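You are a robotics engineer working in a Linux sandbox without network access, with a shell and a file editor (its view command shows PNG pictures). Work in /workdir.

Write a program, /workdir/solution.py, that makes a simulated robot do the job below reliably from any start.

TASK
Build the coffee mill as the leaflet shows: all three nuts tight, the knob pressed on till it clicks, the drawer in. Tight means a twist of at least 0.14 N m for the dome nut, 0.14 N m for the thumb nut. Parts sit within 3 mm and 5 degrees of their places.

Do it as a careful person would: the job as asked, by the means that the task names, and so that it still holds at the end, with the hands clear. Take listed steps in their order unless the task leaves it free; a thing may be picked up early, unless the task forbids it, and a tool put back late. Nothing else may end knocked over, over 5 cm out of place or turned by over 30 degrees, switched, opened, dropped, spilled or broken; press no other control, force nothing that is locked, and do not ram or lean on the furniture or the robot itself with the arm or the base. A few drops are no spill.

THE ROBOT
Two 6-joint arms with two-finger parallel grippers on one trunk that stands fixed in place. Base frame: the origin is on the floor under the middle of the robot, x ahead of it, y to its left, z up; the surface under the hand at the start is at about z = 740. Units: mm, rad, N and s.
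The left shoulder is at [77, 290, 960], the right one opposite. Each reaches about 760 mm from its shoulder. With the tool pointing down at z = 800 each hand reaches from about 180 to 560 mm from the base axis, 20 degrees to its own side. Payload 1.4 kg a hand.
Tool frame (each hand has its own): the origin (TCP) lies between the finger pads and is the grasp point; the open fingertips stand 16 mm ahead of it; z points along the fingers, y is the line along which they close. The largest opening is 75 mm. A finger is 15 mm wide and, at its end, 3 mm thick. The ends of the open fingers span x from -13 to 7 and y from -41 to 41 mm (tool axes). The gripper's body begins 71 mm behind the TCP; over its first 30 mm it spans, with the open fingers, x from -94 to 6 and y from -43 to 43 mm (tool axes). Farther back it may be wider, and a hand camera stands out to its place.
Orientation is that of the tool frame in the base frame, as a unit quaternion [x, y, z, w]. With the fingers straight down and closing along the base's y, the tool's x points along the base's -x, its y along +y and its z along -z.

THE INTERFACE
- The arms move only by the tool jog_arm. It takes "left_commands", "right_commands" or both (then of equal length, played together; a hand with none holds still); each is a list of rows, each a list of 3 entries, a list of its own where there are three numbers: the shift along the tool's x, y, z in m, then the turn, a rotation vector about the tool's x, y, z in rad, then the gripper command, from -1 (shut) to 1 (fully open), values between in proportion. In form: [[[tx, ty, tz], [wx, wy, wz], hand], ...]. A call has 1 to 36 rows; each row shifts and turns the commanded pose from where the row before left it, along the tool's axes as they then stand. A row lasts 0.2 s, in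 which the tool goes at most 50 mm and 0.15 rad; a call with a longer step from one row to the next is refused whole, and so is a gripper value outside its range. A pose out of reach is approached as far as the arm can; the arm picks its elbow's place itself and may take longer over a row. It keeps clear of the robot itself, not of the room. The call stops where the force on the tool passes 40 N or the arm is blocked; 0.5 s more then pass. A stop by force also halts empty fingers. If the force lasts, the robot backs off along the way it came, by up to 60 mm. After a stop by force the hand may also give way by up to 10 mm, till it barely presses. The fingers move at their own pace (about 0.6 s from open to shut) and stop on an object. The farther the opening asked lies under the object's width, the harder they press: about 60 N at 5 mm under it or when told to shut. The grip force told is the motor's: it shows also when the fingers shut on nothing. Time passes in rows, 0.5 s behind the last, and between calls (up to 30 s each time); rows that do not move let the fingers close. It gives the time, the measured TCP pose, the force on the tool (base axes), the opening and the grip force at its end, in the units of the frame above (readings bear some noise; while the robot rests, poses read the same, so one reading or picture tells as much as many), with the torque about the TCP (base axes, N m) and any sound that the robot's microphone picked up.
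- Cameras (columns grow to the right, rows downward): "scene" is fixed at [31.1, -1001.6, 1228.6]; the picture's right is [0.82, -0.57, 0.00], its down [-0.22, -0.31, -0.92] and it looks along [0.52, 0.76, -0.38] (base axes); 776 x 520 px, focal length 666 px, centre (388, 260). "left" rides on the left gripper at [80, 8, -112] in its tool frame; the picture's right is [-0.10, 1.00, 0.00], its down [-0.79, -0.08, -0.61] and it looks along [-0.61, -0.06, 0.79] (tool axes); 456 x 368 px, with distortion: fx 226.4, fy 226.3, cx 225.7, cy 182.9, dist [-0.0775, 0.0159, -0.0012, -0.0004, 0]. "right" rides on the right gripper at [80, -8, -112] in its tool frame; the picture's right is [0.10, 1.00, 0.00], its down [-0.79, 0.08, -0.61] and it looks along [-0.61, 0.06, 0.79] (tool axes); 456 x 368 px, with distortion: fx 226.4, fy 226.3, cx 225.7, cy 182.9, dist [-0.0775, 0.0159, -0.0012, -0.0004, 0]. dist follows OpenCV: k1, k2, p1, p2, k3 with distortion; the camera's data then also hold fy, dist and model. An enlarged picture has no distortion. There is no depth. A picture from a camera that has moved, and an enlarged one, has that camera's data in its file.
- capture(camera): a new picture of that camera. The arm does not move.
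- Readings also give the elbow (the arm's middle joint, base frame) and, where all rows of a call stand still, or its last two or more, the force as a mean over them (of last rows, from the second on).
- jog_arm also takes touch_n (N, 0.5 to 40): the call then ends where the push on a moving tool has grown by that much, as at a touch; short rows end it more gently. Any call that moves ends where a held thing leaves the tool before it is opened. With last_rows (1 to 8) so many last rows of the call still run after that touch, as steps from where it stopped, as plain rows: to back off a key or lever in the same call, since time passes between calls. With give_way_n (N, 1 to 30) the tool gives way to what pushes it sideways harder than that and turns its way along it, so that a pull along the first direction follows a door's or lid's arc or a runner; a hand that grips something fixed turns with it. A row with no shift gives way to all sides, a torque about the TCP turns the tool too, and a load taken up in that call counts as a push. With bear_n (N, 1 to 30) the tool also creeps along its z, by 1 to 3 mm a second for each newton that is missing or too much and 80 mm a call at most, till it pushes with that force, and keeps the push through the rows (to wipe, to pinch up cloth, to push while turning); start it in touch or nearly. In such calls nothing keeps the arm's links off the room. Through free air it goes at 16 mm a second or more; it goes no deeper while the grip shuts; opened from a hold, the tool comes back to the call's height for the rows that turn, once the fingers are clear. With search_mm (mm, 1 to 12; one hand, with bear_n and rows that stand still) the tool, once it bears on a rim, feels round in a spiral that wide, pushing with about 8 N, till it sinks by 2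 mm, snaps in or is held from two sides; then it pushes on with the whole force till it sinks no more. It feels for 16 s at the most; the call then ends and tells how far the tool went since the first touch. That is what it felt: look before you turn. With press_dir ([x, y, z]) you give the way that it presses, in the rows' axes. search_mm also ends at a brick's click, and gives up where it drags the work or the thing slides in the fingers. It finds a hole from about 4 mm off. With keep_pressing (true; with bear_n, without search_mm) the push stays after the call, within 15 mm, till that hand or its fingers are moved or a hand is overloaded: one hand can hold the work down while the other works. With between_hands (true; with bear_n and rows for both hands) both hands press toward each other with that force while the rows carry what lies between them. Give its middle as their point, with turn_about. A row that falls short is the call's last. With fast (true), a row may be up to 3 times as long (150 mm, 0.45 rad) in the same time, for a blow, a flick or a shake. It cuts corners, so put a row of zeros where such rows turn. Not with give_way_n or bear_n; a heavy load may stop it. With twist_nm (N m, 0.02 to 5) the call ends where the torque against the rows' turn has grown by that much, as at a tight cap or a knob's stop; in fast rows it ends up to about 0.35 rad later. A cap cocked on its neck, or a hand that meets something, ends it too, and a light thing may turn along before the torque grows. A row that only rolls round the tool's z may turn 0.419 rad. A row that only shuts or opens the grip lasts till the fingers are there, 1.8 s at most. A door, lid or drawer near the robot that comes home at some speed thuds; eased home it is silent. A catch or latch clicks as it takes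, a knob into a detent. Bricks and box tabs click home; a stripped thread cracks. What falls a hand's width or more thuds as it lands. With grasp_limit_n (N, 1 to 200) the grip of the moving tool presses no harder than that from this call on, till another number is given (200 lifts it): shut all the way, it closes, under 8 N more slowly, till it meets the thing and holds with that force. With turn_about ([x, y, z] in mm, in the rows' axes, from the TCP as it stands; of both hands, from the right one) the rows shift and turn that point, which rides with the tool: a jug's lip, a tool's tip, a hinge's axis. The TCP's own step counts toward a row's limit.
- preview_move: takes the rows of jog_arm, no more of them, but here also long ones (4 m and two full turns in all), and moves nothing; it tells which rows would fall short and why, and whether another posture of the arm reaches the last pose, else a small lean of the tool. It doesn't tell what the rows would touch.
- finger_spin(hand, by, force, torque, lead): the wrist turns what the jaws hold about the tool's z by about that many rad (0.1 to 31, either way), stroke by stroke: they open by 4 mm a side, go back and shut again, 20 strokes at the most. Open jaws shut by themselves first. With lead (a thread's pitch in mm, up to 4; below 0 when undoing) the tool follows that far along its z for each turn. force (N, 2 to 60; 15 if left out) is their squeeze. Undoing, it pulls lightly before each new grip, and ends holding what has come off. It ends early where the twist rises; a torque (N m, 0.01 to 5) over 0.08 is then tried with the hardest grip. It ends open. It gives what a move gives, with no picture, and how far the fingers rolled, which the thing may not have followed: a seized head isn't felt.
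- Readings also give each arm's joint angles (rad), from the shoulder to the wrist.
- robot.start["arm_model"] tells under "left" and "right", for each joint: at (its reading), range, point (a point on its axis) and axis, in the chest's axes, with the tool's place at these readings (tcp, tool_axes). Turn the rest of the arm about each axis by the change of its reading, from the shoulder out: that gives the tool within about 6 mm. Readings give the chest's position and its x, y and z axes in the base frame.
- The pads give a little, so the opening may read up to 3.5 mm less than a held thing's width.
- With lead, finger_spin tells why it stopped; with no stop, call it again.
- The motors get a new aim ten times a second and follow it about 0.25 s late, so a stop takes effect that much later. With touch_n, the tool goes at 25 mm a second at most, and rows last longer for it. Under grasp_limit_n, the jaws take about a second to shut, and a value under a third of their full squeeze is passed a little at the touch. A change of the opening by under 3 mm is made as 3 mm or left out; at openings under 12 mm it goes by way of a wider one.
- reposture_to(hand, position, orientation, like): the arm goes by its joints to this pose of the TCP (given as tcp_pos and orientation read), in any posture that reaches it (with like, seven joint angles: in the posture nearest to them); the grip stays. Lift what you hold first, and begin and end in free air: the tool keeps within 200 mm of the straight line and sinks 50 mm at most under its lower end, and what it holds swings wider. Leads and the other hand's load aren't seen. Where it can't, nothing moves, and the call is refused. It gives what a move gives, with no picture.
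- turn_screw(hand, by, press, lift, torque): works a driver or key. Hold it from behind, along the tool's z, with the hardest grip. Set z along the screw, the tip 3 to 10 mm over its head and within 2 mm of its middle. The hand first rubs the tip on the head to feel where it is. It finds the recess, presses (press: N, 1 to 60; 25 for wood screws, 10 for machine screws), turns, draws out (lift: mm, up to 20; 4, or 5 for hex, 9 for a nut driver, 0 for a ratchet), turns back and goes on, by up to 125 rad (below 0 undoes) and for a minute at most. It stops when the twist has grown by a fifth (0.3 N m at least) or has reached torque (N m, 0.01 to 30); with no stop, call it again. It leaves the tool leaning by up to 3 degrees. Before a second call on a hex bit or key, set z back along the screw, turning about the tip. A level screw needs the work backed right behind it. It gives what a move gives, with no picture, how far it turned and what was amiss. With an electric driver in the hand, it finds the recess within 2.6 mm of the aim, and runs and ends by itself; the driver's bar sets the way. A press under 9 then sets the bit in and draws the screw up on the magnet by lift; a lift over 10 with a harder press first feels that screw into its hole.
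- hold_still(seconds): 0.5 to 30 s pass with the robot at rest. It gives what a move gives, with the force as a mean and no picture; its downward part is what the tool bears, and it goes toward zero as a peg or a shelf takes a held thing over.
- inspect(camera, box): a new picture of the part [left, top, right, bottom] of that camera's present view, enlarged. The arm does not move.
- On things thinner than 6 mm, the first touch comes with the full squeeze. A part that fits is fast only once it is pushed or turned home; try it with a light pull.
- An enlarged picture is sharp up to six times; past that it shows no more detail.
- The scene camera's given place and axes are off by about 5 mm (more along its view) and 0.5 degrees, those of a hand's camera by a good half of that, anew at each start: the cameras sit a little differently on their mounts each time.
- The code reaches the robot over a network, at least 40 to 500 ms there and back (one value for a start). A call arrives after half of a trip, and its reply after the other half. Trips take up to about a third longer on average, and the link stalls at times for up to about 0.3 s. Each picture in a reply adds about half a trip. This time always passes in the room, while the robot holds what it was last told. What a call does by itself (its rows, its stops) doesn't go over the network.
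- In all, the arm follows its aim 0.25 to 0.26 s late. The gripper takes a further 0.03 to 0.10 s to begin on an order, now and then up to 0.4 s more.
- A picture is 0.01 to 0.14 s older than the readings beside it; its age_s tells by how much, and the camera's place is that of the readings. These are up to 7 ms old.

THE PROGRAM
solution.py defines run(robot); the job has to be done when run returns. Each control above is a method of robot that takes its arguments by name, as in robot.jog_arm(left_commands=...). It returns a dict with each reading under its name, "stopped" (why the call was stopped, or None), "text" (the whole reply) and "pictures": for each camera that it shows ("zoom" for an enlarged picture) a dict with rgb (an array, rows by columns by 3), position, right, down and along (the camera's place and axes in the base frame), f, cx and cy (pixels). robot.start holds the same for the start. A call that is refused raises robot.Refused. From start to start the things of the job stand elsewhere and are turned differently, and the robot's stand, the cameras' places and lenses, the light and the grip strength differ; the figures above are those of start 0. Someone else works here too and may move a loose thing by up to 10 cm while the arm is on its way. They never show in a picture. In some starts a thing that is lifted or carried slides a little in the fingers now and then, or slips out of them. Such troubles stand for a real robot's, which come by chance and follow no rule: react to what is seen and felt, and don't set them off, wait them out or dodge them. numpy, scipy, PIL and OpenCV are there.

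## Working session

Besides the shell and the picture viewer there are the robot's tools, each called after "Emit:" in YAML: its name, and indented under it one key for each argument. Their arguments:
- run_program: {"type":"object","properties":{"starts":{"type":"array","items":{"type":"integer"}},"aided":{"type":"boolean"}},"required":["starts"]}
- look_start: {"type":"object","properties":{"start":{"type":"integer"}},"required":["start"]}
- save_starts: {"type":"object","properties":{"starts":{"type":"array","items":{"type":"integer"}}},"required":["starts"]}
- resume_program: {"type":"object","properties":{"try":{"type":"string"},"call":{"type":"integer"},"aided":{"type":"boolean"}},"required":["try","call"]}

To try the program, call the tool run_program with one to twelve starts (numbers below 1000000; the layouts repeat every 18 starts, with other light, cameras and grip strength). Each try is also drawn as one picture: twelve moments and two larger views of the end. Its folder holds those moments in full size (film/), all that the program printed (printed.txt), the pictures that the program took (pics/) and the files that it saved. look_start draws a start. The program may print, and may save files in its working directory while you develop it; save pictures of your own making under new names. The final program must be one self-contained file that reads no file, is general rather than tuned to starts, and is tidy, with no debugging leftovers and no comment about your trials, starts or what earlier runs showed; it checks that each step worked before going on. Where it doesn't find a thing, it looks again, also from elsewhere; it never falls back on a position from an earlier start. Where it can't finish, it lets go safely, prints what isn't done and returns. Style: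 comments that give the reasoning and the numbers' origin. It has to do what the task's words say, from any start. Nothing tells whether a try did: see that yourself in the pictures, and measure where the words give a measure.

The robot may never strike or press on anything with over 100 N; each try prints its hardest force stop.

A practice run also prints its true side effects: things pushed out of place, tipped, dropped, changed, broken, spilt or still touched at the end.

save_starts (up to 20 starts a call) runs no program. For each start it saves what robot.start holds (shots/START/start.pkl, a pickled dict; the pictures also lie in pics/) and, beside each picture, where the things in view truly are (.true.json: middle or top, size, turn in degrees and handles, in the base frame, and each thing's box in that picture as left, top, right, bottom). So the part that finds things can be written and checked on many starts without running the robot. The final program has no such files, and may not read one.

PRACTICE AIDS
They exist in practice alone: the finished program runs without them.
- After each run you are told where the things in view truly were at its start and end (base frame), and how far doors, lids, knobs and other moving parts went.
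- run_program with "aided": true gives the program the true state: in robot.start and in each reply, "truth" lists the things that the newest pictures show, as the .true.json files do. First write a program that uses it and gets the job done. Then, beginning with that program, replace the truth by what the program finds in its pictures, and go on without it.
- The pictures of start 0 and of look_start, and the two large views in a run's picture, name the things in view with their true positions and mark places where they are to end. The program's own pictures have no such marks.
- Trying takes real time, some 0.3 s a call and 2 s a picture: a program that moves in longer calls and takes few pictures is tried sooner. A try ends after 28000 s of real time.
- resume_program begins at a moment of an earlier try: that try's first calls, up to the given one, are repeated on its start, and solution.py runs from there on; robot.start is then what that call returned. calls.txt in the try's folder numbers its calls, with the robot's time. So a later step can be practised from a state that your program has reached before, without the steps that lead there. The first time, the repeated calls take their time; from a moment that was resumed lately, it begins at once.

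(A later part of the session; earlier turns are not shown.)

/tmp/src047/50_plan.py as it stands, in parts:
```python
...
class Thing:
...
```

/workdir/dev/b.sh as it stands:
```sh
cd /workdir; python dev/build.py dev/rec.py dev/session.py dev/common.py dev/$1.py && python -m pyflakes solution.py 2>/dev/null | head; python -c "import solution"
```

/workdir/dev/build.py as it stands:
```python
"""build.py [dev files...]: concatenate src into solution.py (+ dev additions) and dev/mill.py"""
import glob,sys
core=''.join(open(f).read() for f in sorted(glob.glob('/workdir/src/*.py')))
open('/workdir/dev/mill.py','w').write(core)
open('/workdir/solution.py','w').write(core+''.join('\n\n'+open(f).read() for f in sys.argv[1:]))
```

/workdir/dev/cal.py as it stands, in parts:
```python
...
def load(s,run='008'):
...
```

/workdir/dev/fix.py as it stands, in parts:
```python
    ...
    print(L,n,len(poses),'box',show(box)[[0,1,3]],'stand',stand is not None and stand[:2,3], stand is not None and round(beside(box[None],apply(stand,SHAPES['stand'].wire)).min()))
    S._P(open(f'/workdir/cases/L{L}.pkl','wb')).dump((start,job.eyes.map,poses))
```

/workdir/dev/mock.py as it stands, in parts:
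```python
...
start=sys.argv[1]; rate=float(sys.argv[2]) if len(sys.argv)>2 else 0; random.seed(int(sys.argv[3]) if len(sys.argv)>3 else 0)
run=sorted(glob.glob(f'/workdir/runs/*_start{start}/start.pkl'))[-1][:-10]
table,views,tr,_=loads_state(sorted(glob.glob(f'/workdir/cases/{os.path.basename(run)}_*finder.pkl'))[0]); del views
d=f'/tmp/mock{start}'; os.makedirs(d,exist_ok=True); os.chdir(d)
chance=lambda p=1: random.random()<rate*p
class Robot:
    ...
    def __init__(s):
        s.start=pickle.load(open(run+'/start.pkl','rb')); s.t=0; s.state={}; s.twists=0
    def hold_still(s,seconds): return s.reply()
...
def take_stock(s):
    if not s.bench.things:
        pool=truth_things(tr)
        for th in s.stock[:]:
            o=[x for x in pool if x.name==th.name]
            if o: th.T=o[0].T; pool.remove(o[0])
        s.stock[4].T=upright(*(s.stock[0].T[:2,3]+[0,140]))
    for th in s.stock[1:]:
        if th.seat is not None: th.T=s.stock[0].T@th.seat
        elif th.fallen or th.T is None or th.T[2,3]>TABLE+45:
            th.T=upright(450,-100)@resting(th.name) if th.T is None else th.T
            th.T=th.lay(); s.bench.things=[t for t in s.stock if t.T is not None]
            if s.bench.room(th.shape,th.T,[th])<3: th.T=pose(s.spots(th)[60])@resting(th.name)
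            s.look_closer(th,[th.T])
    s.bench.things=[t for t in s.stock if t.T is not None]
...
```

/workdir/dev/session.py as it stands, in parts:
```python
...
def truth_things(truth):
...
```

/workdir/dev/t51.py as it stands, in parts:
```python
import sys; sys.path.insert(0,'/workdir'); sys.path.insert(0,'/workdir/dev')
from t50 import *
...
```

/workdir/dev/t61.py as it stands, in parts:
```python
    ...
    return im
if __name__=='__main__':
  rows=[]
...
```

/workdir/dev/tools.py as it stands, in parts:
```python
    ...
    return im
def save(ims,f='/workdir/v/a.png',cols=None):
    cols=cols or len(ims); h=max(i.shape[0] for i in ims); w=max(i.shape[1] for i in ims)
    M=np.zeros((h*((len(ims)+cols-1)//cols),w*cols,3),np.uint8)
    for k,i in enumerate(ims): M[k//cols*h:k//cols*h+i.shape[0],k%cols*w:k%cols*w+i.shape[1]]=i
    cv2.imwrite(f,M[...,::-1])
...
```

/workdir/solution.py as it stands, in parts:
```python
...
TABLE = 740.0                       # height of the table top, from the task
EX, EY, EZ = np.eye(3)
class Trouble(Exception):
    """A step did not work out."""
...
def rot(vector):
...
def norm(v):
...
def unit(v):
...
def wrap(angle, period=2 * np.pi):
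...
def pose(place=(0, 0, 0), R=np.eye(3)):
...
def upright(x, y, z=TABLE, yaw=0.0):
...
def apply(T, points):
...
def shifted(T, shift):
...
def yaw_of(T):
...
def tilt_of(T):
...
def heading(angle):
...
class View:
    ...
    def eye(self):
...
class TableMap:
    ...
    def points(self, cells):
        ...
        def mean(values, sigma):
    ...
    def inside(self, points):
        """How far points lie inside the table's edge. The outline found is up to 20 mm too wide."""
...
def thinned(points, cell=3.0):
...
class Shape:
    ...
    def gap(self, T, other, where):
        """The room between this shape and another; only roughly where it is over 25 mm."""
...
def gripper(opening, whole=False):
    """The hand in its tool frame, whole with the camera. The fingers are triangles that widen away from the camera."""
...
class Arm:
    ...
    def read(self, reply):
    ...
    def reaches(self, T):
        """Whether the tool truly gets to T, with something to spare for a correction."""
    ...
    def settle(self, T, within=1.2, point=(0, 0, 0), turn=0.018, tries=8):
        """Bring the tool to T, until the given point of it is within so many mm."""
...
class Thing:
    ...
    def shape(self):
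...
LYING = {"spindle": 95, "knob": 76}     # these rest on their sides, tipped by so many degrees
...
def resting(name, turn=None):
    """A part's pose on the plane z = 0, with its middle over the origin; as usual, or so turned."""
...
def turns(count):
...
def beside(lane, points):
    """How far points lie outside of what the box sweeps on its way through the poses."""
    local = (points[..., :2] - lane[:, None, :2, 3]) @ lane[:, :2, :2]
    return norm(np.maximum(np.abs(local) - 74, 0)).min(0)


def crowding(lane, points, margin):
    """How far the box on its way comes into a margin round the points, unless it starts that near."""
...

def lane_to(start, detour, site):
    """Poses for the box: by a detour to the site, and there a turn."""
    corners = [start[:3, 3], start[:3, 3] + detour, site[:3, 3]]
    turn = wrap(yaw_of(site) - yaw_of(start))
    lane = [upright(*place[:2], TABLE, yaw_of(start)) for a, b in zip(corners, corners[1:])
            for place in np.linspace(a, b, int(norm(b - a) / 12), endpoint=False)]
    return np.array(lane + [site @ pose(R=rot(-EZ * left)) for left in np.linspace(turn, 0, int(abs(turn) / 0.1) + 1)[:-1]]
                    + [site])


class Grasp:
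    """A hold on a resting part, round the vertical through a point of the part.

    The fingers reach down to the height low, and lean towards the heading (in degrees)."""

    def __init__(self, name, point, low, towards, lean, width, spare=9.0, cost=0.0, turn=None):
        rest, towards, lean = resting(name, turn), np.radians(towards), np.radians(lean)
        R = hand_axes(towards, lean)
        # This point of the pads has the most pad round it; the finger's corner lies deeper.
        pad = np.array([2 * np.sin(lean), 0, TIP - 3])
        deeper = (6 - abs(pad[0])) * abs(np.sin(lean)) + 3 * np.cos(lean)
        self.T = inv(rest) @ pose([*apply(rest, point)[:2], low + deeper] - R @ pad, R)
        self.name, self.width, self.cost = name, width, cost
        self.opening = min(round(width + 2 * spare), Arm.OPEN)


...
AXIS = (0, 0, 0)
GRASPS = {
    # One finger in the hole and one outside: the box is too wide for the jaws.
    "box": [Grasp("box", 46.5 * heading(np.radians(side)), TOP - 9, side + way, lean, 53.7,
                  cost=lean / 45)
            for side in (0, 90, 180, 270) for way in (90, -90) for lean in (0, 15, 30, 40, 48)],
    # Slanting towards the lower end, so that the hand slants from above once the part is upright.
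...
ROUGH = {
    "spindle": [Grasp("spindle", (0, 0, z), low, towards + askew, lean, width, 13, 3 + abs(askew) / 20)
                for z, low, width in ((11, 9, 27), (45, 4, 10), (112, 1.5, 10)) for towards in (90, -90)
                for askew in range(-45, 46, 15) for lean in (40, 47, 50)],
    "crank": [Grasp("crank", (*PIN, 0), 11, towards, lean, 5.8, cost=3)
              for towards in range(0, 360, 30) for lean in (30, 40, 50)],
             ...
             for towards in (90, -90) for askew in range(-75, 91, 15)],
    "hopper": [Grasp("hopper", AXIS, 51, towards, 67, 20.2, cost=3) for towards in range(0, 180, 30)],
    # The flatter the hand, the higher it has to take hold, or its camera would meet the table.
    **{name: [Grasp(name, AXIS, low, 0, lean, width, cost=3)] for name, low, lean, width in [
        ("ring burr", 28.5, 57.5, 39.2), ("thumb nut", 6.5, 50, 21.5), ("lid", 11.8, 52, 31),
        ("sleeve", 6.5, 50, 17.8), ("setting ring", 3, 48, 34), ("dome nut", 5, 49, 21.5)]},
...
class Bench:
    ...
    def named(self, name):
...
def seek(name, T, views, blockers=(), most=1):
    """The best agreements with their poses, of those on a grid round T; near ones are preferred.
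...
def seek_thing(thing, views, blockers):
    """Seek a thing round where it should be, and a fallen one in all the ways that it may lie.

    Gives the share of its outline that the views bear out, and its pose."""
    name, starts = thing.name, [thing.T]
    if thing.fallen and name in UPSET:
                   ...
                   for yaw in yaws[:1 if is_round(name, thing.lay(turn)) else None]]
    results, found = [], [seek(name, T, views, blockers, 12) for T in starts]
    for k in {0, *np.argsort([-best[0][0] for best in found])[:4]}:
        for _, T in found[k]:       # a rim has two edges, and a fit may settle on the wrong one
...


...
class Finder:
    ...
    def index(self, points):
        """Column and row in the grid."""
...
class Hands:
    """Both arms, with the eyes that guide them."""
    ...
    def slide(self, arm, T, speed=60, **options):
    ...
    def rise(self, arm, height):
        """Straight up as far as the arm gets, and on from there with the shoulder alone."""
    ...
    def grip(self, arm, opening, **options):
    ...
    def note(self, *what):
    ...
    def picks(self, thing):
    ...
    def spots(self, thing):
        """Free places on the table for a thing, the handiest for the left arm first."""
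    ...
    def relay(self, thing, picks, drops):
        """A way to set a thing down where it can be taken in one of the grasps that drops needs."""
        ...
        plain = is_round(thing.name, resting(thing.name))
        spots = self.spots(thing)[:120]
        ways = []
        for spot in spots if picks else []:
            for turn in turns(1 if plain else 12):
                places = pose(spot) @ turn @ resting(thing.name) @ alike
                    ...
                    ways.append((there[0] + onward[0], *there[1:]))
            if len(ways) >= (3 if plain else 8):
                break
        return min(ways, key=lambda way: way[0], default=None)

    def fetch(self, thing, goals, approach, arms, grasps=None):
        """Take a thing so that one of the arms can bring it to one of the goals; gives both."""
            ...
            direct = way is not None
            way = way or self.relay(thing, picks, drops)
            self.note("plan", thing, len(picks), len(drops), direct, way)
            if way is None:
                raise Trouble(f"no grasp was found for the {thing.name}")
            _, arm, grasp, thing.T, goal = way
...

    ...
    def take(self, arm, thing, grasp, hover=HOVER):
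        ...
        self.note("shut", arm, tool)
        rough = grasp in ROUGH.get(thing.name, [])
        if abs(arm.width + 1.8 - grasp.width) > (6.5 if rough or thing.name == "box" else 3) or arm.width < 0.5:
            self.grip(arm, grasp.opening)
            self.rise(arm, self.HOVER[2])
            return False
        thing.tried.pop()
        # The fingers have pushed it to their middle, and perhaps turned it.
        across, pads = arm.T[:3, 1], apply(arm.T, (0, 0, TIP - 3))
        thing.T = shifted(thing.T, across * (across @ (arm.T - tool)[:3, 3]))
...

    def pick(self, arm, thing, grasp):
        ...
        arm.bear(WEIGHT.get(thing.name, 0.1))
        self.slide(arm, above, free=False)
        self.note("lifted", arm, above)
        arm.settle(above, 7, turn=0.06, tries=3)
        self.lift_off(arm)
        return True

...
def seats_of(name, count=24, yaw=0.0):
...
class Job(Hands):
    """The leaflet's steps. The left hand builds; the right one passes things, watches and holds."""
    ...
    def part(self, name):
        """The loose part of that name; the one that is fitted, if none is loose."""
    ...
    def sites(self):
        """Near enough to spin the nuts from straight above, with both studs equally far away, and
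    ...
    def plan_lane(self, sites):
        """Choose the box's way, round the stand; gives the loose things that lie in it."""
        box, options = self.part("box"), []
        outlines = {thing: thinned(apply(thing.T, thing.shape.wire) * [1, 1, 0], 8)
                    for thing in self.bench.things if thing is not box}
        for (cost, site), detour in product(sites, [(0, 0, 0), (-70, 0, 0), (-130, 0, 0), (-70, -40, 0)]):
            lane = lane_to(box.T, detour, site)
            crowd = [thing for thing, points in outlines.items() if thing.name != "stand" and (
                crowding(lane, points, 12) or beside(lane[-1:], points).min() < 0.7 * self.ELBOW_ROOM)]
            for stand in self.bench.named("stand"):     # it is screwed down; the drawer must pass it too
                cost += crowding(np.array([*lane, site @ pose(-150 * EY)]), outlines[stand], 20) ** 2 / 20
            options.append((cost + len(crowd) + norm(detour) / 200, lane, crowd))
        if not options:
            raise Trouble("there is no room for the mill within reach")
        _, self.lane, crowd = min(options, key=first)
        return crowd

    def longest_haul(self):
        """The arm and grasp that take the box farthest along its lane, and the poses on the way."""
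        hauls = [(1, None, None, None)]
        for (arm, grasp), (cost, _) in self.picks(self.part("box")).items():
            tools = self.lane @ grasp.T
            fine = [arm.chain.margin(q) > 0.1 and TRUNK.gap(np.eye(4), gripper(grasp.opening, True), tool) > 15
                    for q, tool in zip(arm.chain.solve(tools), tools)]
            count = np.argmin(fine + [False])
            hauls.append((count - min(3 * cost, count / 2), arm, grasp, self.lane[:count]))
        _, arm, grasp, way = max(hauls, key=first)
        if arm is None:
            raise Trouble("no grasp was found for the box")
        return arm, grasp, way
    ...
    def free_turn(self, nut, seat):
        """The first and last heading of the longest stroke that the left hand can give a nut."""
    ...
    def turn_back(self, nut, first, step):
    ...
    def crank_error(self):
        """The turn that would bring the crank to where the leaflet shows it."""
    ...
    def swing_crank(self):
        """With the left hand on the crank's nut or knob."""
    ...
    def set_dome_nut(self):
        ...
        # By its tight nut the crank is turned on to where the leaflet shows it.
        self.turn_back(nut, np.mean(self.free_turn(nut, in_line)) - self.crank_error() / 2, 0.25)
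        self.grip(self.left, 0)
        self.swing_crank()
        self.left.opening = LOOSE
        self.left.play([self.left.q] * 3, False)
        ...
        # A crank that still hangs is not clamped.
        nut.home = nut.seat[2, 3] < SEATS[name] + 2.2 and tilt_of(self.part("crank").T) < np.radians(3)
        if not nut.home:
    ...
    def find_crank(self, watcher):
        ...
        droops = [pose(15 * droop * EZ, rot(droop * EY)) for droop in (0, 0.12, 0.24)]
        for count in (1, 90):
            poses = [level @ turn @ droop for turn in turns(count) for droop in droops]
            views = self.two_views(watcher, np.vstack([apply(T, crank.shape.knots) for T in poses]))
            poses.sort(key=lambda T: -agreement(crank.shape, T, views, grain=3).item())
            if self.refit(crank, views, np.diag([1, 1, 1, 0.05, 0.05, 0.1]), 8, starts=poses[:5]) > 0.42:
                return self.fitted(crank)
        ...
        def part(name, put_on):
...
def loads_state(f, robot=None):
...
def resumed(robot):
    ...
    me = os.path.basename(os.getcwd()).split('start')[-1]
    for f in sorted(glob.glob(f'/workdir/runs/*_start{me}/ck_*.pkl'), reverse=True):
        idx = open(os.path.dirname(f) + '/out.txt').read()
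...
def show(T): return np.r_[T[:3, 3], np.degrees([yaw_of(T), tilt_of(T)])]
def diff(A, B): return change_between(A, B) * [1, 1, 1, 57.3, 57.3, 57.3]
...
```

```bash
cd /workdir; cat > dev/s.py <<'EOF'
import sys, os
def sub(f,a,b,n=1):
    f='/workdir/'+f if os.path.exists('/workdir/'+f) else f'/workdir/src/{f}.py'
    s=open(f).read(); assert a in s,(f,a); open(f,'w').write(s.replace(a,b,n))
EOF
python - <<'EOF'
import sys; sys.path.insert(0,'dev')
from s import sub
sub('50_plan','''    """How far points lie outside of what the box sweeps on its way through the poses."""
    local = (points[..., :2] - lane[:, None, :2, 3]) @ lane[:, :2, :2]
    return norm(np.maximum(np.abs(local) - 74, 0)).min(0)
''','''    """How far points lie outside of what the box sweeps on its way through the poses; below 0 inside."""
    out = np.abs((points[..., :2] - lane[:, None, :2, 3]) @ lane[:, :2, :2]) - 74
    return (norm(np.maximum(out, 0)) + np.minimum(out.max(-1), 0)).min(0)
''')
sub('50_plan','''def lane_to(start, detour, site):
    """Poses for the box: by a detour to the site, and there a turn."""
    corners = [start[:3, 3], start[:3, 3] + detour, site[:3, 3]]
    turn = wrap(yaw_of(site) - yaw_of(start))
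    lane = [upright(*place[:2], TABLE, yaw_of(start)) for a, b in zip(corners, corners[1:])
            for place in np.linspace(a, b, int(norm(b - a) / 12), endpoint=False)]
    return np.array(lane + [site @ pose(R=rot(-EZ * left)) for left in np.linspace(turn, 0, int(abs(turn) / 0.1) + 1)[:-1]]
                    + [site])
''','''def lane_to(start, via, site):
    """Poses for the box, some 12 mm apart: through the places via to the site, and there a turn."""
    stops = np.array([(*place[:2], yaw_of(start)) for place in (start[:3, 3], *via, site[:3, 3])])
    stops = np.vstack([stops, stops[-1] + wrap(yaw_of(site) - yaw_of(start)) * EZ])
    steps = [np.linspace(a, b, int(norm((b - a) * [1, 1, 120]) / 12), endpoint=False)
             for a, b in zip(stops, stops[1:])]
    return np.array([upright(x, y, TABLE, yaw) for x, y, yaw in np.vstack([*steps, stops[-1]])])
''')
sub('70_job','''        """Choose the box's way, round the stand; gives the loose things that lie in it."""
        box, options = self.part("box"), []
        outlines = {thing: thinned(apply(thing.T, thing.shape.wire) * [1, 1, 0], 8)
                    for thing in self.bench.things if thing is not box}
        for (cost, site), detour in product(sites, [(0, 0, 0), (-70, 0, 0), (-130, 0, 0), (-70, -40, 0)]):
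            lane = lane_to(box.T, detour, site)
            crowd = [thing for thing, points in outlines.items() if thing.name != "stand" and (
                crowding(lane, points, 12) or beside(lane[-1:], points).min() < 0.7 * self.ELBOW_ROOM)]
            for stand in self.bench.named("stand"):     # it is screwed down; the drawer must pass it too
                cost += crowding(np.array([*lane, site @ pose(-150 * EY)]), outlines[stand], 20) ** 2 / 20
            options.append((cost + len(crowd) + norm(detour) / 200, lane, crowd))
        if not options:
            raise Trouble("there is no room for the mill within reach")
        _, self.lane, crowd = min(options, key=first)
        return crowd
''','''        """Choose the box's way, round the stand; gives the loose things that lie in it."""
        box, best = self.part("box"), (np.inf, None, None)
        outlines = {thing: thinned(apply(thing.T, thing.shape.wire) * [1, 1, 0], 8)
                    for thing in self.bench.things if thing is not box}
        here = box.T[:3, 3]
        detours = [[]] + [[here + aside * heading(angle), here + aside * heading(angle) - onward * EX]
                          for aside in (60, 110, 160) for onward in (0, 140)
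                          for angle in np.radians(range(90, 271, 15))]
        ways = [(cost + (norm(np.diff([here, *via, site[:3, 3]], axis=0)).sum() - norm(site[:3, 3] - here)) / 60
                 + len(via) / 8, via, site) for cost, site in sites for via in detours
                if not via or via[-1][0] > site[0, 3]]
        for cost, via, site in sorted(ways, key=first):
            if cost > best[0]:
                break
            lane = lane_to(box.T, via, site)
            for stand in self.bench.named("stand"):
                # It is screwed down, so the box would tip over it; the drawer must pass it too.
                cost += crowding(np.array([*lane, site @ pose(-150 * EY)]), outlines[stand], 22) ** 2 / 20
                cost += 3 * crowding(lane, outlines[stand], 10)
            if cost < best[0] and self.eyes.map.inside(lane[:, :3, 3]).min() > 50:
                crowd = [thing for thing, points in outlines.items() if thing.name != "stand" and (
                    crowding(lane, points, 12) or beside(lane[-1:], points).min() < 0.7 * self.ELBOW_ROOM)]
                best = min(best, (cost + len(crowd), lane, crowd), key=first)
        if best[1] is None:
            raise Trouble("there is no room for the mill within reach")
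        _, self.lane, crowd = best
        return crowd
''')
EOF
sh dev/b.sh e8; cat > dev/t71.py <<'EOF'
"""draws the lanes of all layouts"""
import sys,time; sys.path.insert(0,'/workdir')
from solution import *
import solution as S
S.dbg=lambda *a: None
class R:
    Refused=Exception
def fixture(L):
    start,table,poses=loads_state(f'/workdir/cases/L{L}.pkl'); r=R(); r.start=start; r.n=r.t=0
    job=Job(r); job.eyes.map=table; poses=list(poses)
    for th in job.stock:
        k=[n for n,_ in poses].index(th.name); th.T=poses.pop(k)[1]
    job.bench.things=job.stock[:]
    return job
if __name__=='__main__':
  tiles=[]
  for L in range(18):
    job=fixture(L); t=time.process_time(); crowd=job.plan_lane(list(job.sites())); st=job.part('stand')
    pts=apply(st.T,st.shape.wire); d=[beside(T[None],pts).min() for T in job.lane]
    print(L,f'{time.process_time()-t:.1f}s',show(job.lane[-1])[[0,1,3]],'stand start',round(d[0]),'min',round(min(d)),'min later',round(min(d[5:])),len(job.lane),[c.name for c in crowd])
    im=np.full((300,420,3),255,np.uint8); P=lambda p: np.c_[(600-p[:,1])*0.4,(860-p[:,0])*0.4].astype(np.int32)
    for T in job.lane: cv2.polylines(im,[P(apply(T,np.array([(74,74,0),(74,-74,0),(-74,-74,0),(-74,74,0)])))],True,(200,200,200))
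    for th in job.stock: cv2.polylines(im,[cv2.convexHull(P(apply(th.T,th.shape.knots)))],True,(0,0,255) if th is st else (255,0,0) if th in crowd else (0,0,0))
    cv2.polylines(im,[P(job.lane[:,:3,3])],False,(0,150,0),2); cv2.putText(im,str(L),(5,20),0,0.6,(0,0,0)); tiles.append(im[:270,20:340])
  cv2.imwrite('/workdir/v/a.png',np.vstack([np.hstack(tiles[k:k+5]+[tiles[0]*0]*(5-len(tiles[k:k+5]))) for k in range(0,18,5)]))
EOF
export OMP_NUM_THREADS=1 OPENBLAS_NUM_THREADS=1; python dev/t71.py
```

```text
0 1.3s [ 391.38  159.14 -158.  ] stand start 51 min 22 min later 22 43 ['thumb nut', 'spindle', 'sleeve', 'setting ring']
1 3.8s [ 366.12  130.32 -164.  ] stand start 29 min 24 min later 37 32 ['crank', 'spindle', 'sleeve', 'setting ring']
2 11.2s [ 366.22  130.32 -164.  ] stand start 59 min 19 min later 19 38 ['knob', 'thumb nut', 'sleeve', 'setting ring', 'dome nut']
3 1.7s [ 392.35  137.6  -161.  ] stand start 19 min 19 min later 27 39 ['ring burr', 'spindle', 'sleeve', 'setting ring', 'dome nut']
4 11.6s [ 356.72  114.53 -167.  ] stand start 8 min 8 min later 19 54 ['drawer', 'knob', 'thumb nut', 'thumb nut', 'sleeve', 'dome nut']
5 2.0s [ 366.12  130.42 -164.  ] stand start 19 min 19 min later 19 29 ['ring burr', 'sleeve', 'setting ring']
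6 0.9s [ 366.02  130.32 -164.  ] stand start 70 min 26 min later 26 28 ['crank', 'spindle']
7 0.5s [ 366.02  130.52 -164.  ] stand start 35 min 31 min later 43 16 ['thumb nut', 'thumb nut']
8 2.1s [ 366.32  130.52 -164.  ] stand start 71 min 27 min later 27 36 ['lid', 'thumb nut', 'thumb nut', 'sleeve']
9 0.4s [ 398.49  176.87 -155.  ] stand start 70 min 39 min later 39 50 ['thumb nut']
10 1.1s [ 391.48  159.34 -158.  ] stand start 128 min 26 min later 26 30 ['lid', 'ring burr', 'thumb nut', 'setting ring']
11 2.4s [ 366.32  130.32 -164.  ] stand start 18 min 18 min later 20 52 ['ring burr', 'setting ring', 'dome nut']
12 9.8s [ 374.68  146.57 -161.  ] stand start 161 min 21 min later 21 53 ['ring burr', 'thumb nut', 'spindle', 'sleeve']
13 6.4s [ 357.37  135.36 -164.  ] stand start 37 min 20 min later 20 38 ['lid', 'thumb nut', 'sleeve', 'setting ring']
14 3.2s [ 392.55  137.9  -161.  ] stand start 52 min 26 min later 26 37 ['ring burr', 'thumb nut', 'spindle', 'sleeve', 'dome nut']
15 3.3s [ 400.69  155.43 -158.  ] stand start -4 min -4 min later 40 51 ['thumb nut', 'thumb nut', 'spindle', 'sleeve', 'setting ring']
16 2.4s [ 366.12  130.42 -164.  ] stand start 51 min 33 min later 34 46 ['thumb nut', 'thumb nut', 'setting ring']
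17 1.0s [ 357.37  135.16 -164.  ] stand start 91 min 69 min later 69 28 ['crank', 'spindle']
```

View /workdir/v/a.png

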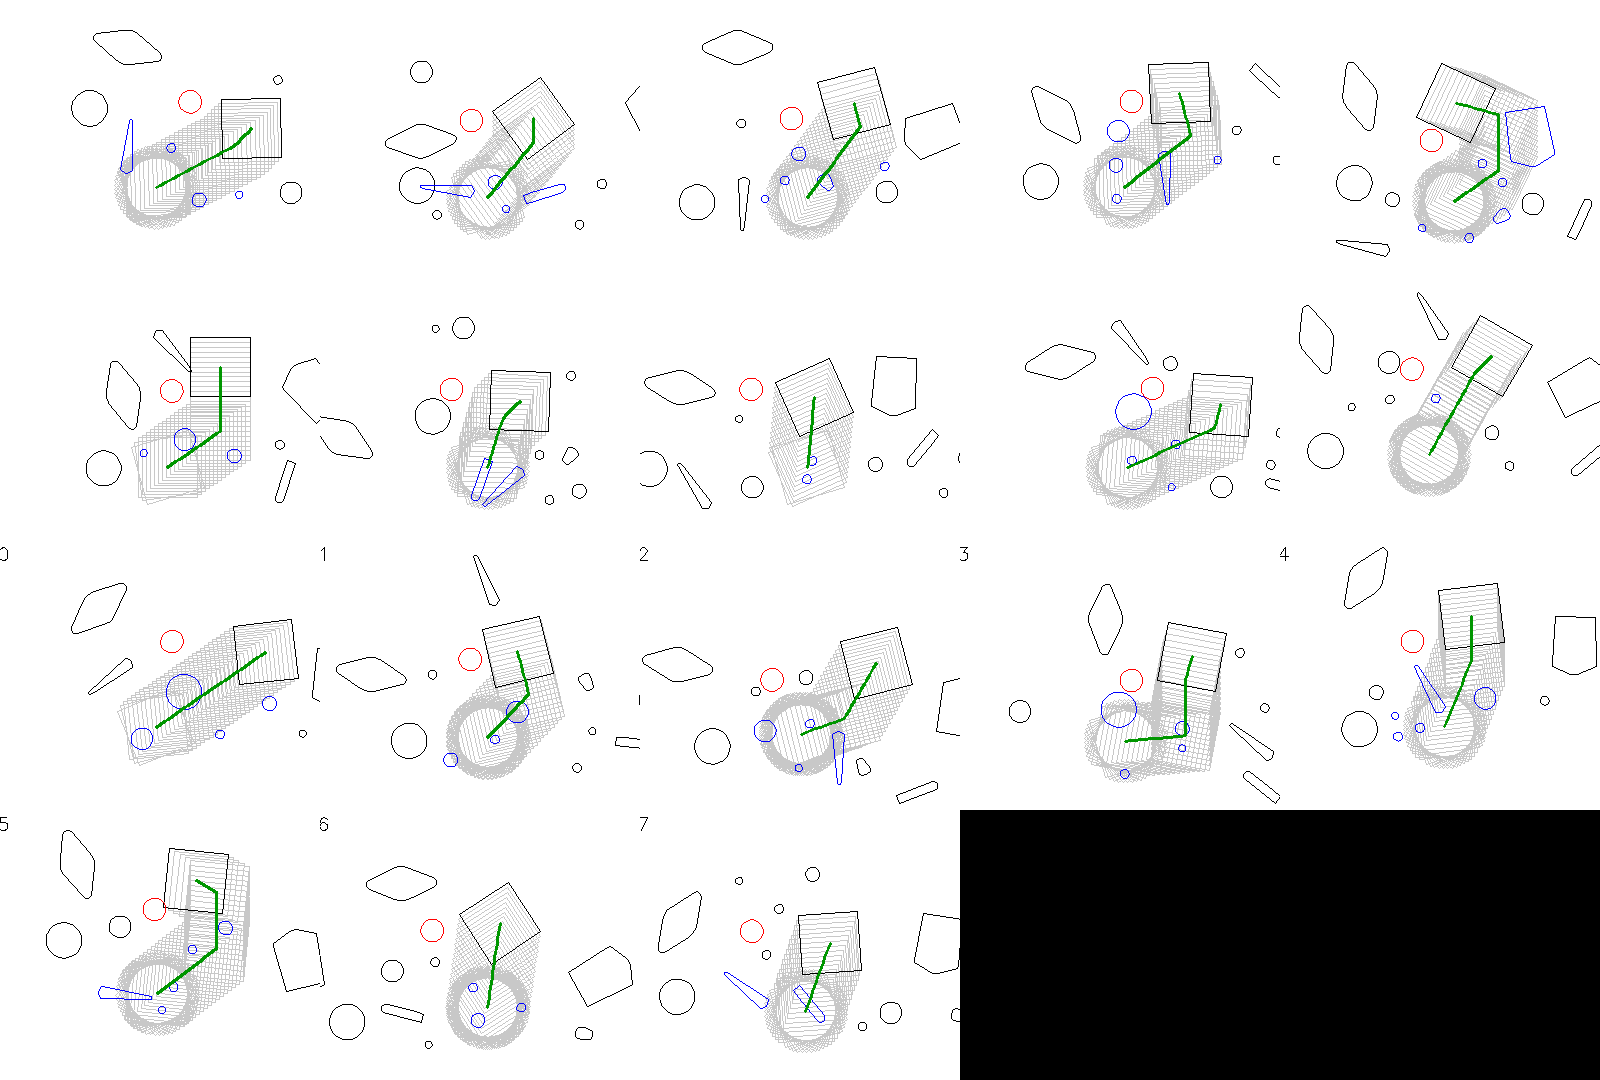

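```bash
cd /workdir; python - <<'EOF'
import sys; sys.path.insert(0,'dev')
from s import sub
# rough grasps
sub('60_hands','''        rough = grasp in ROUGH.get(thing.name, [])
        if abs(arm.width + 1.8 - grasp.width) > (6.5 if rough or thing.name == "box" else 3) or arm.width < 0.5:
''','''        rough = grasp in ROUGH.get(thing.name, [])
        excess = arm.width + 1.8 - grasp.width      # the pads give by about that much
        wider = 6.5 if rough or thing.name == "box" else 3
        if arm.width < 0.5 or not -max(wider, rough * grasp.width / 2) < excess < wider:
''')
sub('60_hands','''        self.slide(arm, above, free=False)
        self.note("lifted", arm, above)
        arm.settle(above, 7, turn=0.06, tries=3)
''','''        self.rise(arm, self.HOVER[2])
        self.note("lifted", arm, above)
        if arm.reaches(above):
            arm.settle(above, 7, turn=0.06, tries=3)
''')
# relay
sub('60_hands','''        spots = self.spots(thing)[:120]
        ways = []
        for spot in spots if picks else []:
''','''        ways = []
        for count, spot in enumerate(self.spots(thing)[:400] if picks else []):
''')
sub('60_hands','''            if len(ways) >= (3 if plain else 8):
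''','''            if len(ways) >= (1 if count > 120 else 3 if plain else 8):
''')
sub('60_hands','''            way = way or self.relay(thing, picks, drops)
''','''            # If no one move will do, it is at least laid where it offers a new and more upright grasp.
            way = way or self.relay(thing, picks, drops) or drops and self.relay(thing, picks, {
                (arm, grasp): (4 * (1 + (resting(thing.name) @ grasp.T)[2, 2]), None)
                for arm, grasp in product(self.arms, GRASPS[thing.name]) if (arm, grasp) not in picks})
''')
sub('60_hands','''            if way is None:
                raise Trouble(f"no grasp was found for the {thing.name}")''','''            if not way:
                raise Trouble(f"no grasp was found for the {thing.name}")''')
# rolling things
sub('55_find','''    results, found = [], [seek(name, T, views, blockers, 12) for T in starts]
''','''    if starts and name in LYING and tilt_of(thing.T) > 1:       # it may have rolled or swung round
        end = apply(thing.T, (0, 0, 20))
        starts += [pose(end, rot(EZ * k * 13 / thing.shape.radius)) @ shifted(thing.T, -end)
                   for k in range(-4, 5) if k]
    results, found = [], [seek(name, T, views, blockers, 12) for T in starts]
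''')
# crank
sub('76_top','''        for count in (1, 90):
            poses = [level @ turn @ droop for turn in turns(count) for droop in droops]
''','''        for swing, enough in ((24, 0.5), (180, 0.4)):       # a true fit gives 0.55 to 0.85
            poses = [level @ pose(R=rot(EZ * yaw)) @ droop
                     for yaw in np.radians(range(-swing, swing + 1, 3)) for droop in droops]
''')
sub('76_top','''np.diag([1, 1, 1, 0.05, 0.05, 0.1]), 8, starts=poses[:5]) > 0.42:''','''np.diag([1, 1, 1, 0.04, 0.04, 0.1]), 4, starts=poses[:8]) > enough:''')
sub('76_top','''and tilt_of(self.part("crank").T) < np.radians(3)''','''and self.part("crank").T[2, 0] > -np.radians(4)''')
sub('76_top','''        self.turn_back(nut, np.mean(self.free_turn(nut, in_line)) - self.crank_error() / 2, 0.25)
        self.grip(self.left, 0)
        self.swing_crank()
''','''        if self.crank_error() < -0.2:       # but only the way that the nut is tightened
            self.turn_back(nut, np.mean(self.free_turn(nut, in_line)) - self.crank_error() / 2, 0.25)
            self.grip(self.left, 0)
            self.swing_crank()
''')
# hopper by its rim
sub('50_plan','''    The fingers reach down to the height low, and lean towards the heading (in degrees)."""

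    def __init__(self, name, point, low, towards, lean, width, spare=9.0, cost=0.0, turn=None):
''','''    The fingers reach down to the height low, and lean towards the heading (in degrees)."""

    def __init__(self, name, point, low, towards, lean, width, spare=9.0, cost=0.0, turn=None, roll=0):
''')
sub('50_plan','''low + deeper] - R @ pad, R)
''','''low + deeper] - R @ pad, R @ rot(EZ * np.radians(roll)))
''')
sub('50_plan','''    "hopper": [Grasp("hopper", AXIS, 51, towards, 67, 20.2, cost=3) for towards in range(0, 180, 30)],
''','''    "hopper": [Grasp("hopper", AXIS, 51, towards, 67, 20.2, cost=3) for towards in range(0, 180, 30)]
    + [Grasp("hopper", -39 * heading(np.radians(towards)), 33, towards, 52, 8, cost=6, roll=90)     # by the near rim
       for towards in range(0, 180, 15)],
''')
EOF
sh dev/b.sh e8; cat > dev/t72.py <<'EOF'
import sys,time; sys.path.insert(0,'/workdir'); sys.path.insert(0,'/workdir/dev')
from solution import *
import solution as S
job=loads_state('/workdir/cases/047_start86_0370_job.pkl')
h=job.part('hopper'); print(show(h.T), norm((h.T[:3,3]-job.left.chain.base)[:2]))
G=GRASPS['hopper']+ROUGH['hopper']; T0=h.T; out=unit((h.T[:3,3]-job.left.chain.base)*[1,1,0])
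for d in range(-50,50,8):
    h.T=shifted(T0,d*out); p=job.picks(h); print(d,round(norm((h.T[:3,3]-job.left.chain.base)[:2])),[(G.index(g),round(c,1)) for (a,g),(c,_) in p.items()])
h.T=T0
g=ROUGH['hopper'][6]
for o in (26,14,10,8,6): print(o,gripper(o).gap(g.T,h.shape,np.eye(4)))
print(g.T, apply(g.T,(0,0,16)), apply(g.T,gripper(26,True).knots)[:,2].min())
t=time.process_time(); picks=job.picks(h); drops=job.options(h,job.part('box').T@seats_of('hopper',2,np.pi/4),105*EZ,[job.left],GRASPS['hopper'])
w=job.relay(h,picks,drops); print(w and (w[0],G.index(w[2]),show(w[4])),time.process_time()-t)
job=loads_state('/workdir/cases/047_start83_0251_job.pkl')
class R: n=t=0
job.robot=R
class Stop(Exception): pass
def pick(self,arm,th,g): print('pick',arm.side,(GRASPS[th.name]+ROUGH[th.name]).index(g),show(th.T)); return True
def put(self,arm,goal): job.part('spindle').T=goal; print('put',show(goal),time.process_time()-t)
Hands.pick=pick; Hands.put_down=put; S.dbg=print
sp=job.part('spindle'); t=time.process_time()
job.fetch(sp,job.part('box').T@seats_of('spindle'),50*EZ,[job.left])
EOF
python dev/t72.py
```

```text
[799.97 396.71 740.   126.95   0.  ] 746.2487986882691
-50 696 [(17, np.float64(1.0))]
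-42 704 [(17, np.float64(1.0))]
-34 712 [(38, np.float64(1.8)), (45, np.float64(3.5)), (46, np.float64(3.4)), (47, np.float64(3.4))]
-26 720 [(38, np.float64(1.8)), (45, np.float64(3.5)), (46, np.float64(3.4)), (47, np.float64(3.5))]
-18 728 [(45, np.float64(3.5)), (46, np.float64(3.4))]
-10 736 [(45, np.float64(3.5)), (46, np.float64(3.4))]
-2 744 [(45, np.float64(3.5))]
6 752 []
14 760 []
22 768 []
30 776 []
38 784 []
46 792 []
26 3.3722076
14 -1.3558578
10 -2.931881
8 -3.7198906
6 -4.5079
[[ -0.     0.62   0.79 -48.27]
 [  1.     0.     0.     0.  ]
 [ -0.     0.79  -0.62  47.58]
 [  0.     0.     0.     1.  ]] [-35.67   0.    37.73] 25.119892463932782
(np.float64(8.243890884492355), 45, array([540., 540., 740., -30.,   0.])) 0.9725256779999999
[0 0s] plan spindle 1 2 relay (np.float64(4.17), 'left', 7, array([582.  ,  89.68, 755.48,  38.51,  95.  ]), '->', array([503.01,  30.  , 755.48,  90.  ,  95.  ])) cpu 6
pick left 7 [582.    89.68 755.48  38.51  95.  ]
put [503.01  30.   755.48  90.    95.  ] 4.553211388999999
[0 0s] plan spindle 2 2 relay (np.float64(1.77), 'left', 7, array([503.01,  30.  , 755.48,  90.  ,  95.  ]), '->', array([446.5 , 541.98, 755.48, 150.  ,  95.  ])) cpu 12
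pick left 7 [503.01  30.   755.48  90.    95.  ]
put [446.5  541.98 755.48 150.    95.  ] 9.817438391
[0 0s] plan spindle 3 2 relay (np.float64(3.1), 'left', 5, array([446.5 , 541.98, 755.48, 150.  ,  95.  ]), '->', array([ 483.5 ,  511.98,  755.48, -150.  ,   95.  ])) cpu 15
pick left 5 [446.5  541.98 755.48 150.    95.  ]
put [ 483.5   511.98  755.48 -150.     95.  ] 13.418588351
[0 0s] plan spindle 5 2 direct (np.float64(1.52), 'left', 2, array([ 483.5 ,  511.98,  755.48, -150.  ,   95.  ]), '->', array([367.19, 132.  , 790.5 ,   1.23,   0.  ])) cpu 16
pick left 2 [ 483.5   511.98  755.48 -150.     95.  ]
```

```bash
cd /workdir; python - <<'EOF'
import sys; sys.path.insert(0,'dev')
from s import sub
sub('50_plan','''33, towards, 52, 8, cost=6, roll=90)     # by the near rim
       for towards in range(0, 180, 15)],''','''33, towards, lean, 9, cost=6, roll=90)     # by the near rim
       for towards in range(0, 180, 15) for lean in (50, 60)],''')
sub('dev/mock.py','''run=sorted(glob.glob(f'/workdir/runs/*_start{start}/start.pkl'))[-1][:-10]
table,views,tr,_=loads_state(sorted(glob.glob(f'/workdir/cases/{os.path.basename(run)}_*finder.pkl'))[0]); del views
''','''START,table,poses=loads_state(f'/workdir/cases/L{int(start)%18}.pkl')
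''')
sub('dev/mock.py',"s.start=pickle.load(open(run+'/start.pkl','rb'))","s.start=START")
sub('dev/mock.py','''        pool=truth_things(tr)
''','''        pool=[Thing(*p) for p in poses]
''')
sub('dev/mock.py','''        s.stock[4].T=upright(*(s.stock[0].T[:2,3]+[0,140]))
''','')
EOF
sh dev/b.sh e8; export OMP_NUM_THREADS=1 OPENBLAS_NUM_THREADS=1; mkdir -p /tmp/mk; printf '%s\n' 4 11 15 12 13 2 0 1 3 5 6 7 8 9 10 14 16 17 | xargs -P2 -I{} sh -c 'timeout 280 python dev/mock.py {} > /tmp/mk/{}.txt 2>&1' & sleep 420; for f in /tmp/mk/*.txt; do echo "$f: $(sed 's/ True//g' $f | tr '\n' ' ' | cut -c1-600)"; done
```

```text
/tmp/mk/0.txt: box 163; spindle 90; ring burr 58; hopper 76; first thumb nut 227; second thumb nut 267; lid 52; sleeve 55; setting ring 57; crank 111; dome nut 322; Trying again: the crank does not point as in the leaflet. Trying again: the crank does not point as in the leaflet. Trying again: the crank does not point as in the leaflet. Trying again: the crank does not point as in the leaflet. Trying again: the crank does not point as in the leaflet. Trying again: the crank does not point as in the leaflet. knob False 337;  end 1830 cpu 48 [656 1615s] !! TROUBLE the crank does not point as in the leaflet @ p
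/tmp/mk/1.txt: box 170; spindle 51; ring burr 57; hopper 70; first thumb nut 253; second thumb nut 237; lid 52; sleeve 56; setting ring 59; crank 70; dome nut 280; Trying again: the crank does not point as in the leaflet. Trying again: the crank does not point as in the leaflet. Trying again: the crank does not point as in the leaflet. Trying again: the crank does not point as in the leaflet. Trying again: the crank does not point as in the leaflet. Trying again: the crank does not point as in the leaflet. knob False 337;  end 1705 cpu 42 [609 1490s] !! TROUBLE the crank does not point as in the leaflet @ pr
/tmp/mk/10.txt: box 149; spindle 65; ring burr 55; hopper 69; first thumb nut 221; second thumb nut 271; lid 60; sleeve 59; setting ring 57; crank 116; dome nut 320; Trying again: the crank does not point as in the leaflet. Trying again: the crank does not point as in the leaflet. Trying again: the crank does not point as in the leaflet. Trying again: the crank does not point as in the leaflet. Trying again: the crank does not point as in the leaflet. Trying again: the crank does not point as in the leaflet. knob False 353;  end 1809 cpu 39 [642 1596s] !! TROUBLE the crank does not point as in the leaflet @ p
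/tmp/mk/11.txt: box 160; spindle 119; ring burr 65; hopper 67; first thumb nut 222; second thumb nut 231; lid 51; sleeve 57; setting ring 58; crank 68; dome nut 278; Trying again: the crank does not point as in the leaflet. Trying again: the crank does not point as in the leaflet. Trying again: the crank does not point as in the leaflet. Trying again: the crank does not point as in the leaflet. Trying again: the crank does not point as in the leaflet. Trying again: the crank does not point as in the leaflet. knob False 348;  end 1737 cpu 55 [627 1522s] !! TROUBLE the crank does not point as in the leaflet @ p
/tmp/mk/12.txt: box 182; spindle 55; ring burr 62; hopper 70; first thumb nut 224; second thumb nut 232; lid 51; sleeve 54; setting ring 59; crank 90; dome nut 324; Trying again: the crank does not point as in the leaflet. Trying again: the crank does not point as in the leaflet. Trying again: the crank does not point as in the leaflet. Trying again: the crank does not point as in the leaflet. Trying again: the crank does not point as in the leaflet. Trying again: the crank does not point as in the leaflet. knob False 297;  end 1716 cpu 51 [618 1501s] !! TROUBLE the crank does not point as in the leaflet @ pr
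/tmp/mk/13.txt: box 165; spindle 93; ring burr 63; hopper 79; first thumb nut 226; second thumb nut 268; lid 55; sleeve 59; setting ring 54; crank 113; dome nut 292; Trying again: the crank does not point as in the leaflet. Trying again: the crank does not point as in the leaflet. Trying again: the crank does not point as in the leaflet. Trying again: the crank does not point as in the leaflet. Trying again: the crank does not point as in the leaflet. Trying again: the crank does not point as in the leaflet. knob False 338;  end 1819 cpu 50 [653 1601s] !! TROUBLE the crank does not point as in the leaflet @ p
/tmp/mk/14.txt: box 181; spindle 93; ring burr 54; hopper 68; first thumb nut 231; second thumb nut 264; lid 53; sleeve 62; setting ring 64; crank 114; dome nut 288; Trying again: the crank does not point as in the leaflet. Trying again: the crank does not point as in the leaflet. Trying again: the crank does not point as in the leaflet. Trying again: the crank does not point as in the leaflet. Trying again: the crank does not point as in the leaflet. Trying again: the crank does not point as in the leaflet. knob False 345;  end 1831 cpu 50 [649 1616s] !! TROUBLE the crank does not point as in the leaflet @ p
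/tmp/mk/15.txt: box 225; spindle 87; ring burr 53; hopper 76; first thumb nut 225; second thumb nut 228; lid 54; sleeve 65; setting ring 66; crank 109; dome nut 321; Trying again: the crank does not point as in the leaflet. Trying again: the crank does not point as in the leaflet. Trying again: the crank does not point as in the leaflet. Trying again: the crank does not point as in the leaflet. Trying again: the crank does not point as in the leaflet. Trying again: the crank does not point as in the leaflet. knob False 348;  end 1870 cpu 43 [662 1656s] !! TROUBLE the crank does not point as in the leaflet @ p
/tmp/mk/16.txt: box 147; spindle 84; ring burr 53; hopper 73; first thumb nut 228; second thumb nut 228; lid 53; sleeve 59; setting ring 54; crank 74; dome nut 278; Trying again: the crank does not point as in the leaflet. Trying again: the crank does not point as in the leaflet. Trying again: the crank does not point as in the leaflet. Trying again: the crank does not point as in the leaflet. Trying again: the crank does not point as in the leaflet. Trying again: the crank does not point as in the leaflet. knob False 303;  end 1648 cpu 40 [595 1432s] !! TROUBLE the crank does not point as in the leaflet @ pr
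/tmp/mk/17.txt: box 105; spindle 89; ring burr 53; hopper 72; first thumb nut 223; second thumb nut 257; lid 52; sleeve 60; setting ring 60; crank 63; 
/tmp/mk/2.txt: box 195; spindle 83; ring burr 78; hopper 74; first thumb nut 233; second thumb nut 233; lid 51; sleeve 57; setting ring 56; crank 102; dome nut 279; Trying again: the crank does not point as in the leaflet. Trying again: the crank does not point as in the leaflet. Trying again: the crank does not point as in the leaflet. Trying again: the crank does not point as in the leaflet. Trying again: the crank does not point as in the leaflet. Trying again: the crank does not point as in the leaflet. knob False 310;  end 1766 cpu 51 [635 1550s] !! TROUBLE the crank does not point as in the leaflet @ p
/tmp/mk/3.txt: box 197; spindle 53; ring burr 66; hopper 68; first thumb nut 255; second thumb nut 269; lid 54; sleeve 63; setting ring 60; crank 105; dome nut 287; Trying again: the crank does not point as in the leaflet. Trying again: the crank does not point as in the leaflet. Trying again: the crank does not point as in the leaflet. Trying again: the crank does not point as in the leaflet. Trying again: the crank does not point as in the leaflet. Trying again: the crank does not point as in the leaflet. knob False 346;  end 1837 cpu 40 [652 1621s] !! TROUBLE the crank does not point as in the leaflet @ p
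/tmp/mk/4.txt: box 257; spindle 85; ring burr 76; hopper 78; first thumb nut 229; second thumb nut 231; lid 51; sleeve 58; setting ring 54; crank 99; dome nut 251; Trying again: the crank does not point as in the leaflet. Trying again: the crank does not point as in the leaflet. Trying again: the crank does not point as in the leaflet. Trying again: the crank does not point as in the leaflet. Trying again: the crank does not point as in the leaflet. Trying again: the crank does not point as in the leaflet. knob False 296;  end 1777 cpu 58 [646 1560s] !! TROUBLE the crank does not point as in the leaflet @ pr
/tmp/mk/5.txt: box 132; spindle 57; ring burr 55; hopper 73; first thumb nut 253; second thumb nut 268; lid 52; sleeve 56; setting ring 54; crank 118; dome nut 314; Trying again: the crank does not point as in the leaflet. Trying again: the crank does not point as in the leaflet. Trying again: the crank does not point as in the leaflet. Trying again: the crank does not point as in the leaflet. Trying again: the crank does not point as in the leaflet. Trying again: the crank does not point as in the leaflet. knob False 340;  end 1786 cpu 43 [637 1570s] !! TROUBLE the crank does not point as in the leaflet @ p
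/tmp/mk/6.txt: box 97; spindle 55; ring burr 57; hopper 75; first thumb nut 264; second thumb nut 232; lid 53; sleeve 58; setting ring 54; crank 109; dome nut 279; Trying again: the crank does not point as in the leaflet. Trying again: the crank does not point as in the leaflet. Trying again: the crank does not point as in the leaflet. Trying again: the crank does not point as in the leaflet. Trying again: the crank does not point as in the leaflet. Trying again: the crank does not point as in the leaflet. knob False 339;  end 1685 cpu 42 [599 1470s] !! TROUBLE the crank does not point as in the leaflet @ pr
/tmp/mk/7.txt: box 89; spindle 91; ring burr 58; hopper 74; first thumb nut 232; second thumb nut 228; lid 54; sleeve 56; setting ring 53; crank 110; dome nut 313; Trying again: the crank does not point as in the leaflet. Trying again: the crank does not point as in the leaflet. Trying again: the crank does not point as in the leaflet. Trying again: the crank does not point as in the leaflet. Trying again: the crank does not point as in the leaflet. Trying again: the crank does not point as in the leaflet. knob False 305;  end 1678 cpu 44 [601 1462s] !! TROUBLE the crank does not point as in the leaflet @ pr
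/tmp/mk/8.txt: box 156; spindle 89; ring burr 77; hopper 70; first thumb nut 227; second thumb nut 231; lid 53; sleeve 57; setting ring 57; crank 120; dome nut 313; Trying again: the crank does not point as in the leaflet. Trying again: the crank does not point as in the leaflet. Trying again: the crank does not point as in the leaflet. Trying again: the crank does not point as in the leaflet. Trying again: the crank does not point as in the leaflet. Trying again: the crank does not point as in the leaflet. knob False 332;  end 1797 cpu 52 [644 1581s] !! TROUBLE the crank does not point as in the leaflet @ p
/tmp/mk/9.txt: box 104; spindle 96; ring burr 57; hopper 78; first thumb nut 225; second thumb nut 223; lid 58; sleeve 59; setting ring 62; crank 108; dome nut 287; Trying again: the crank does not point as in the leaflet. Trying again: the crank does not point as in the leaflet. Trying again: the crank does not point as in the leaflet. Trying again: the crank does not point as in the leaflet. Trying again: the crank does not point as in the leaflet. Trying again: the crank does not point as in the leaflet. knob False 348;  end 1719 cpu 45 [604 1505s] !! TROUBLE the crank does not point as in the leaflet @ p
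```

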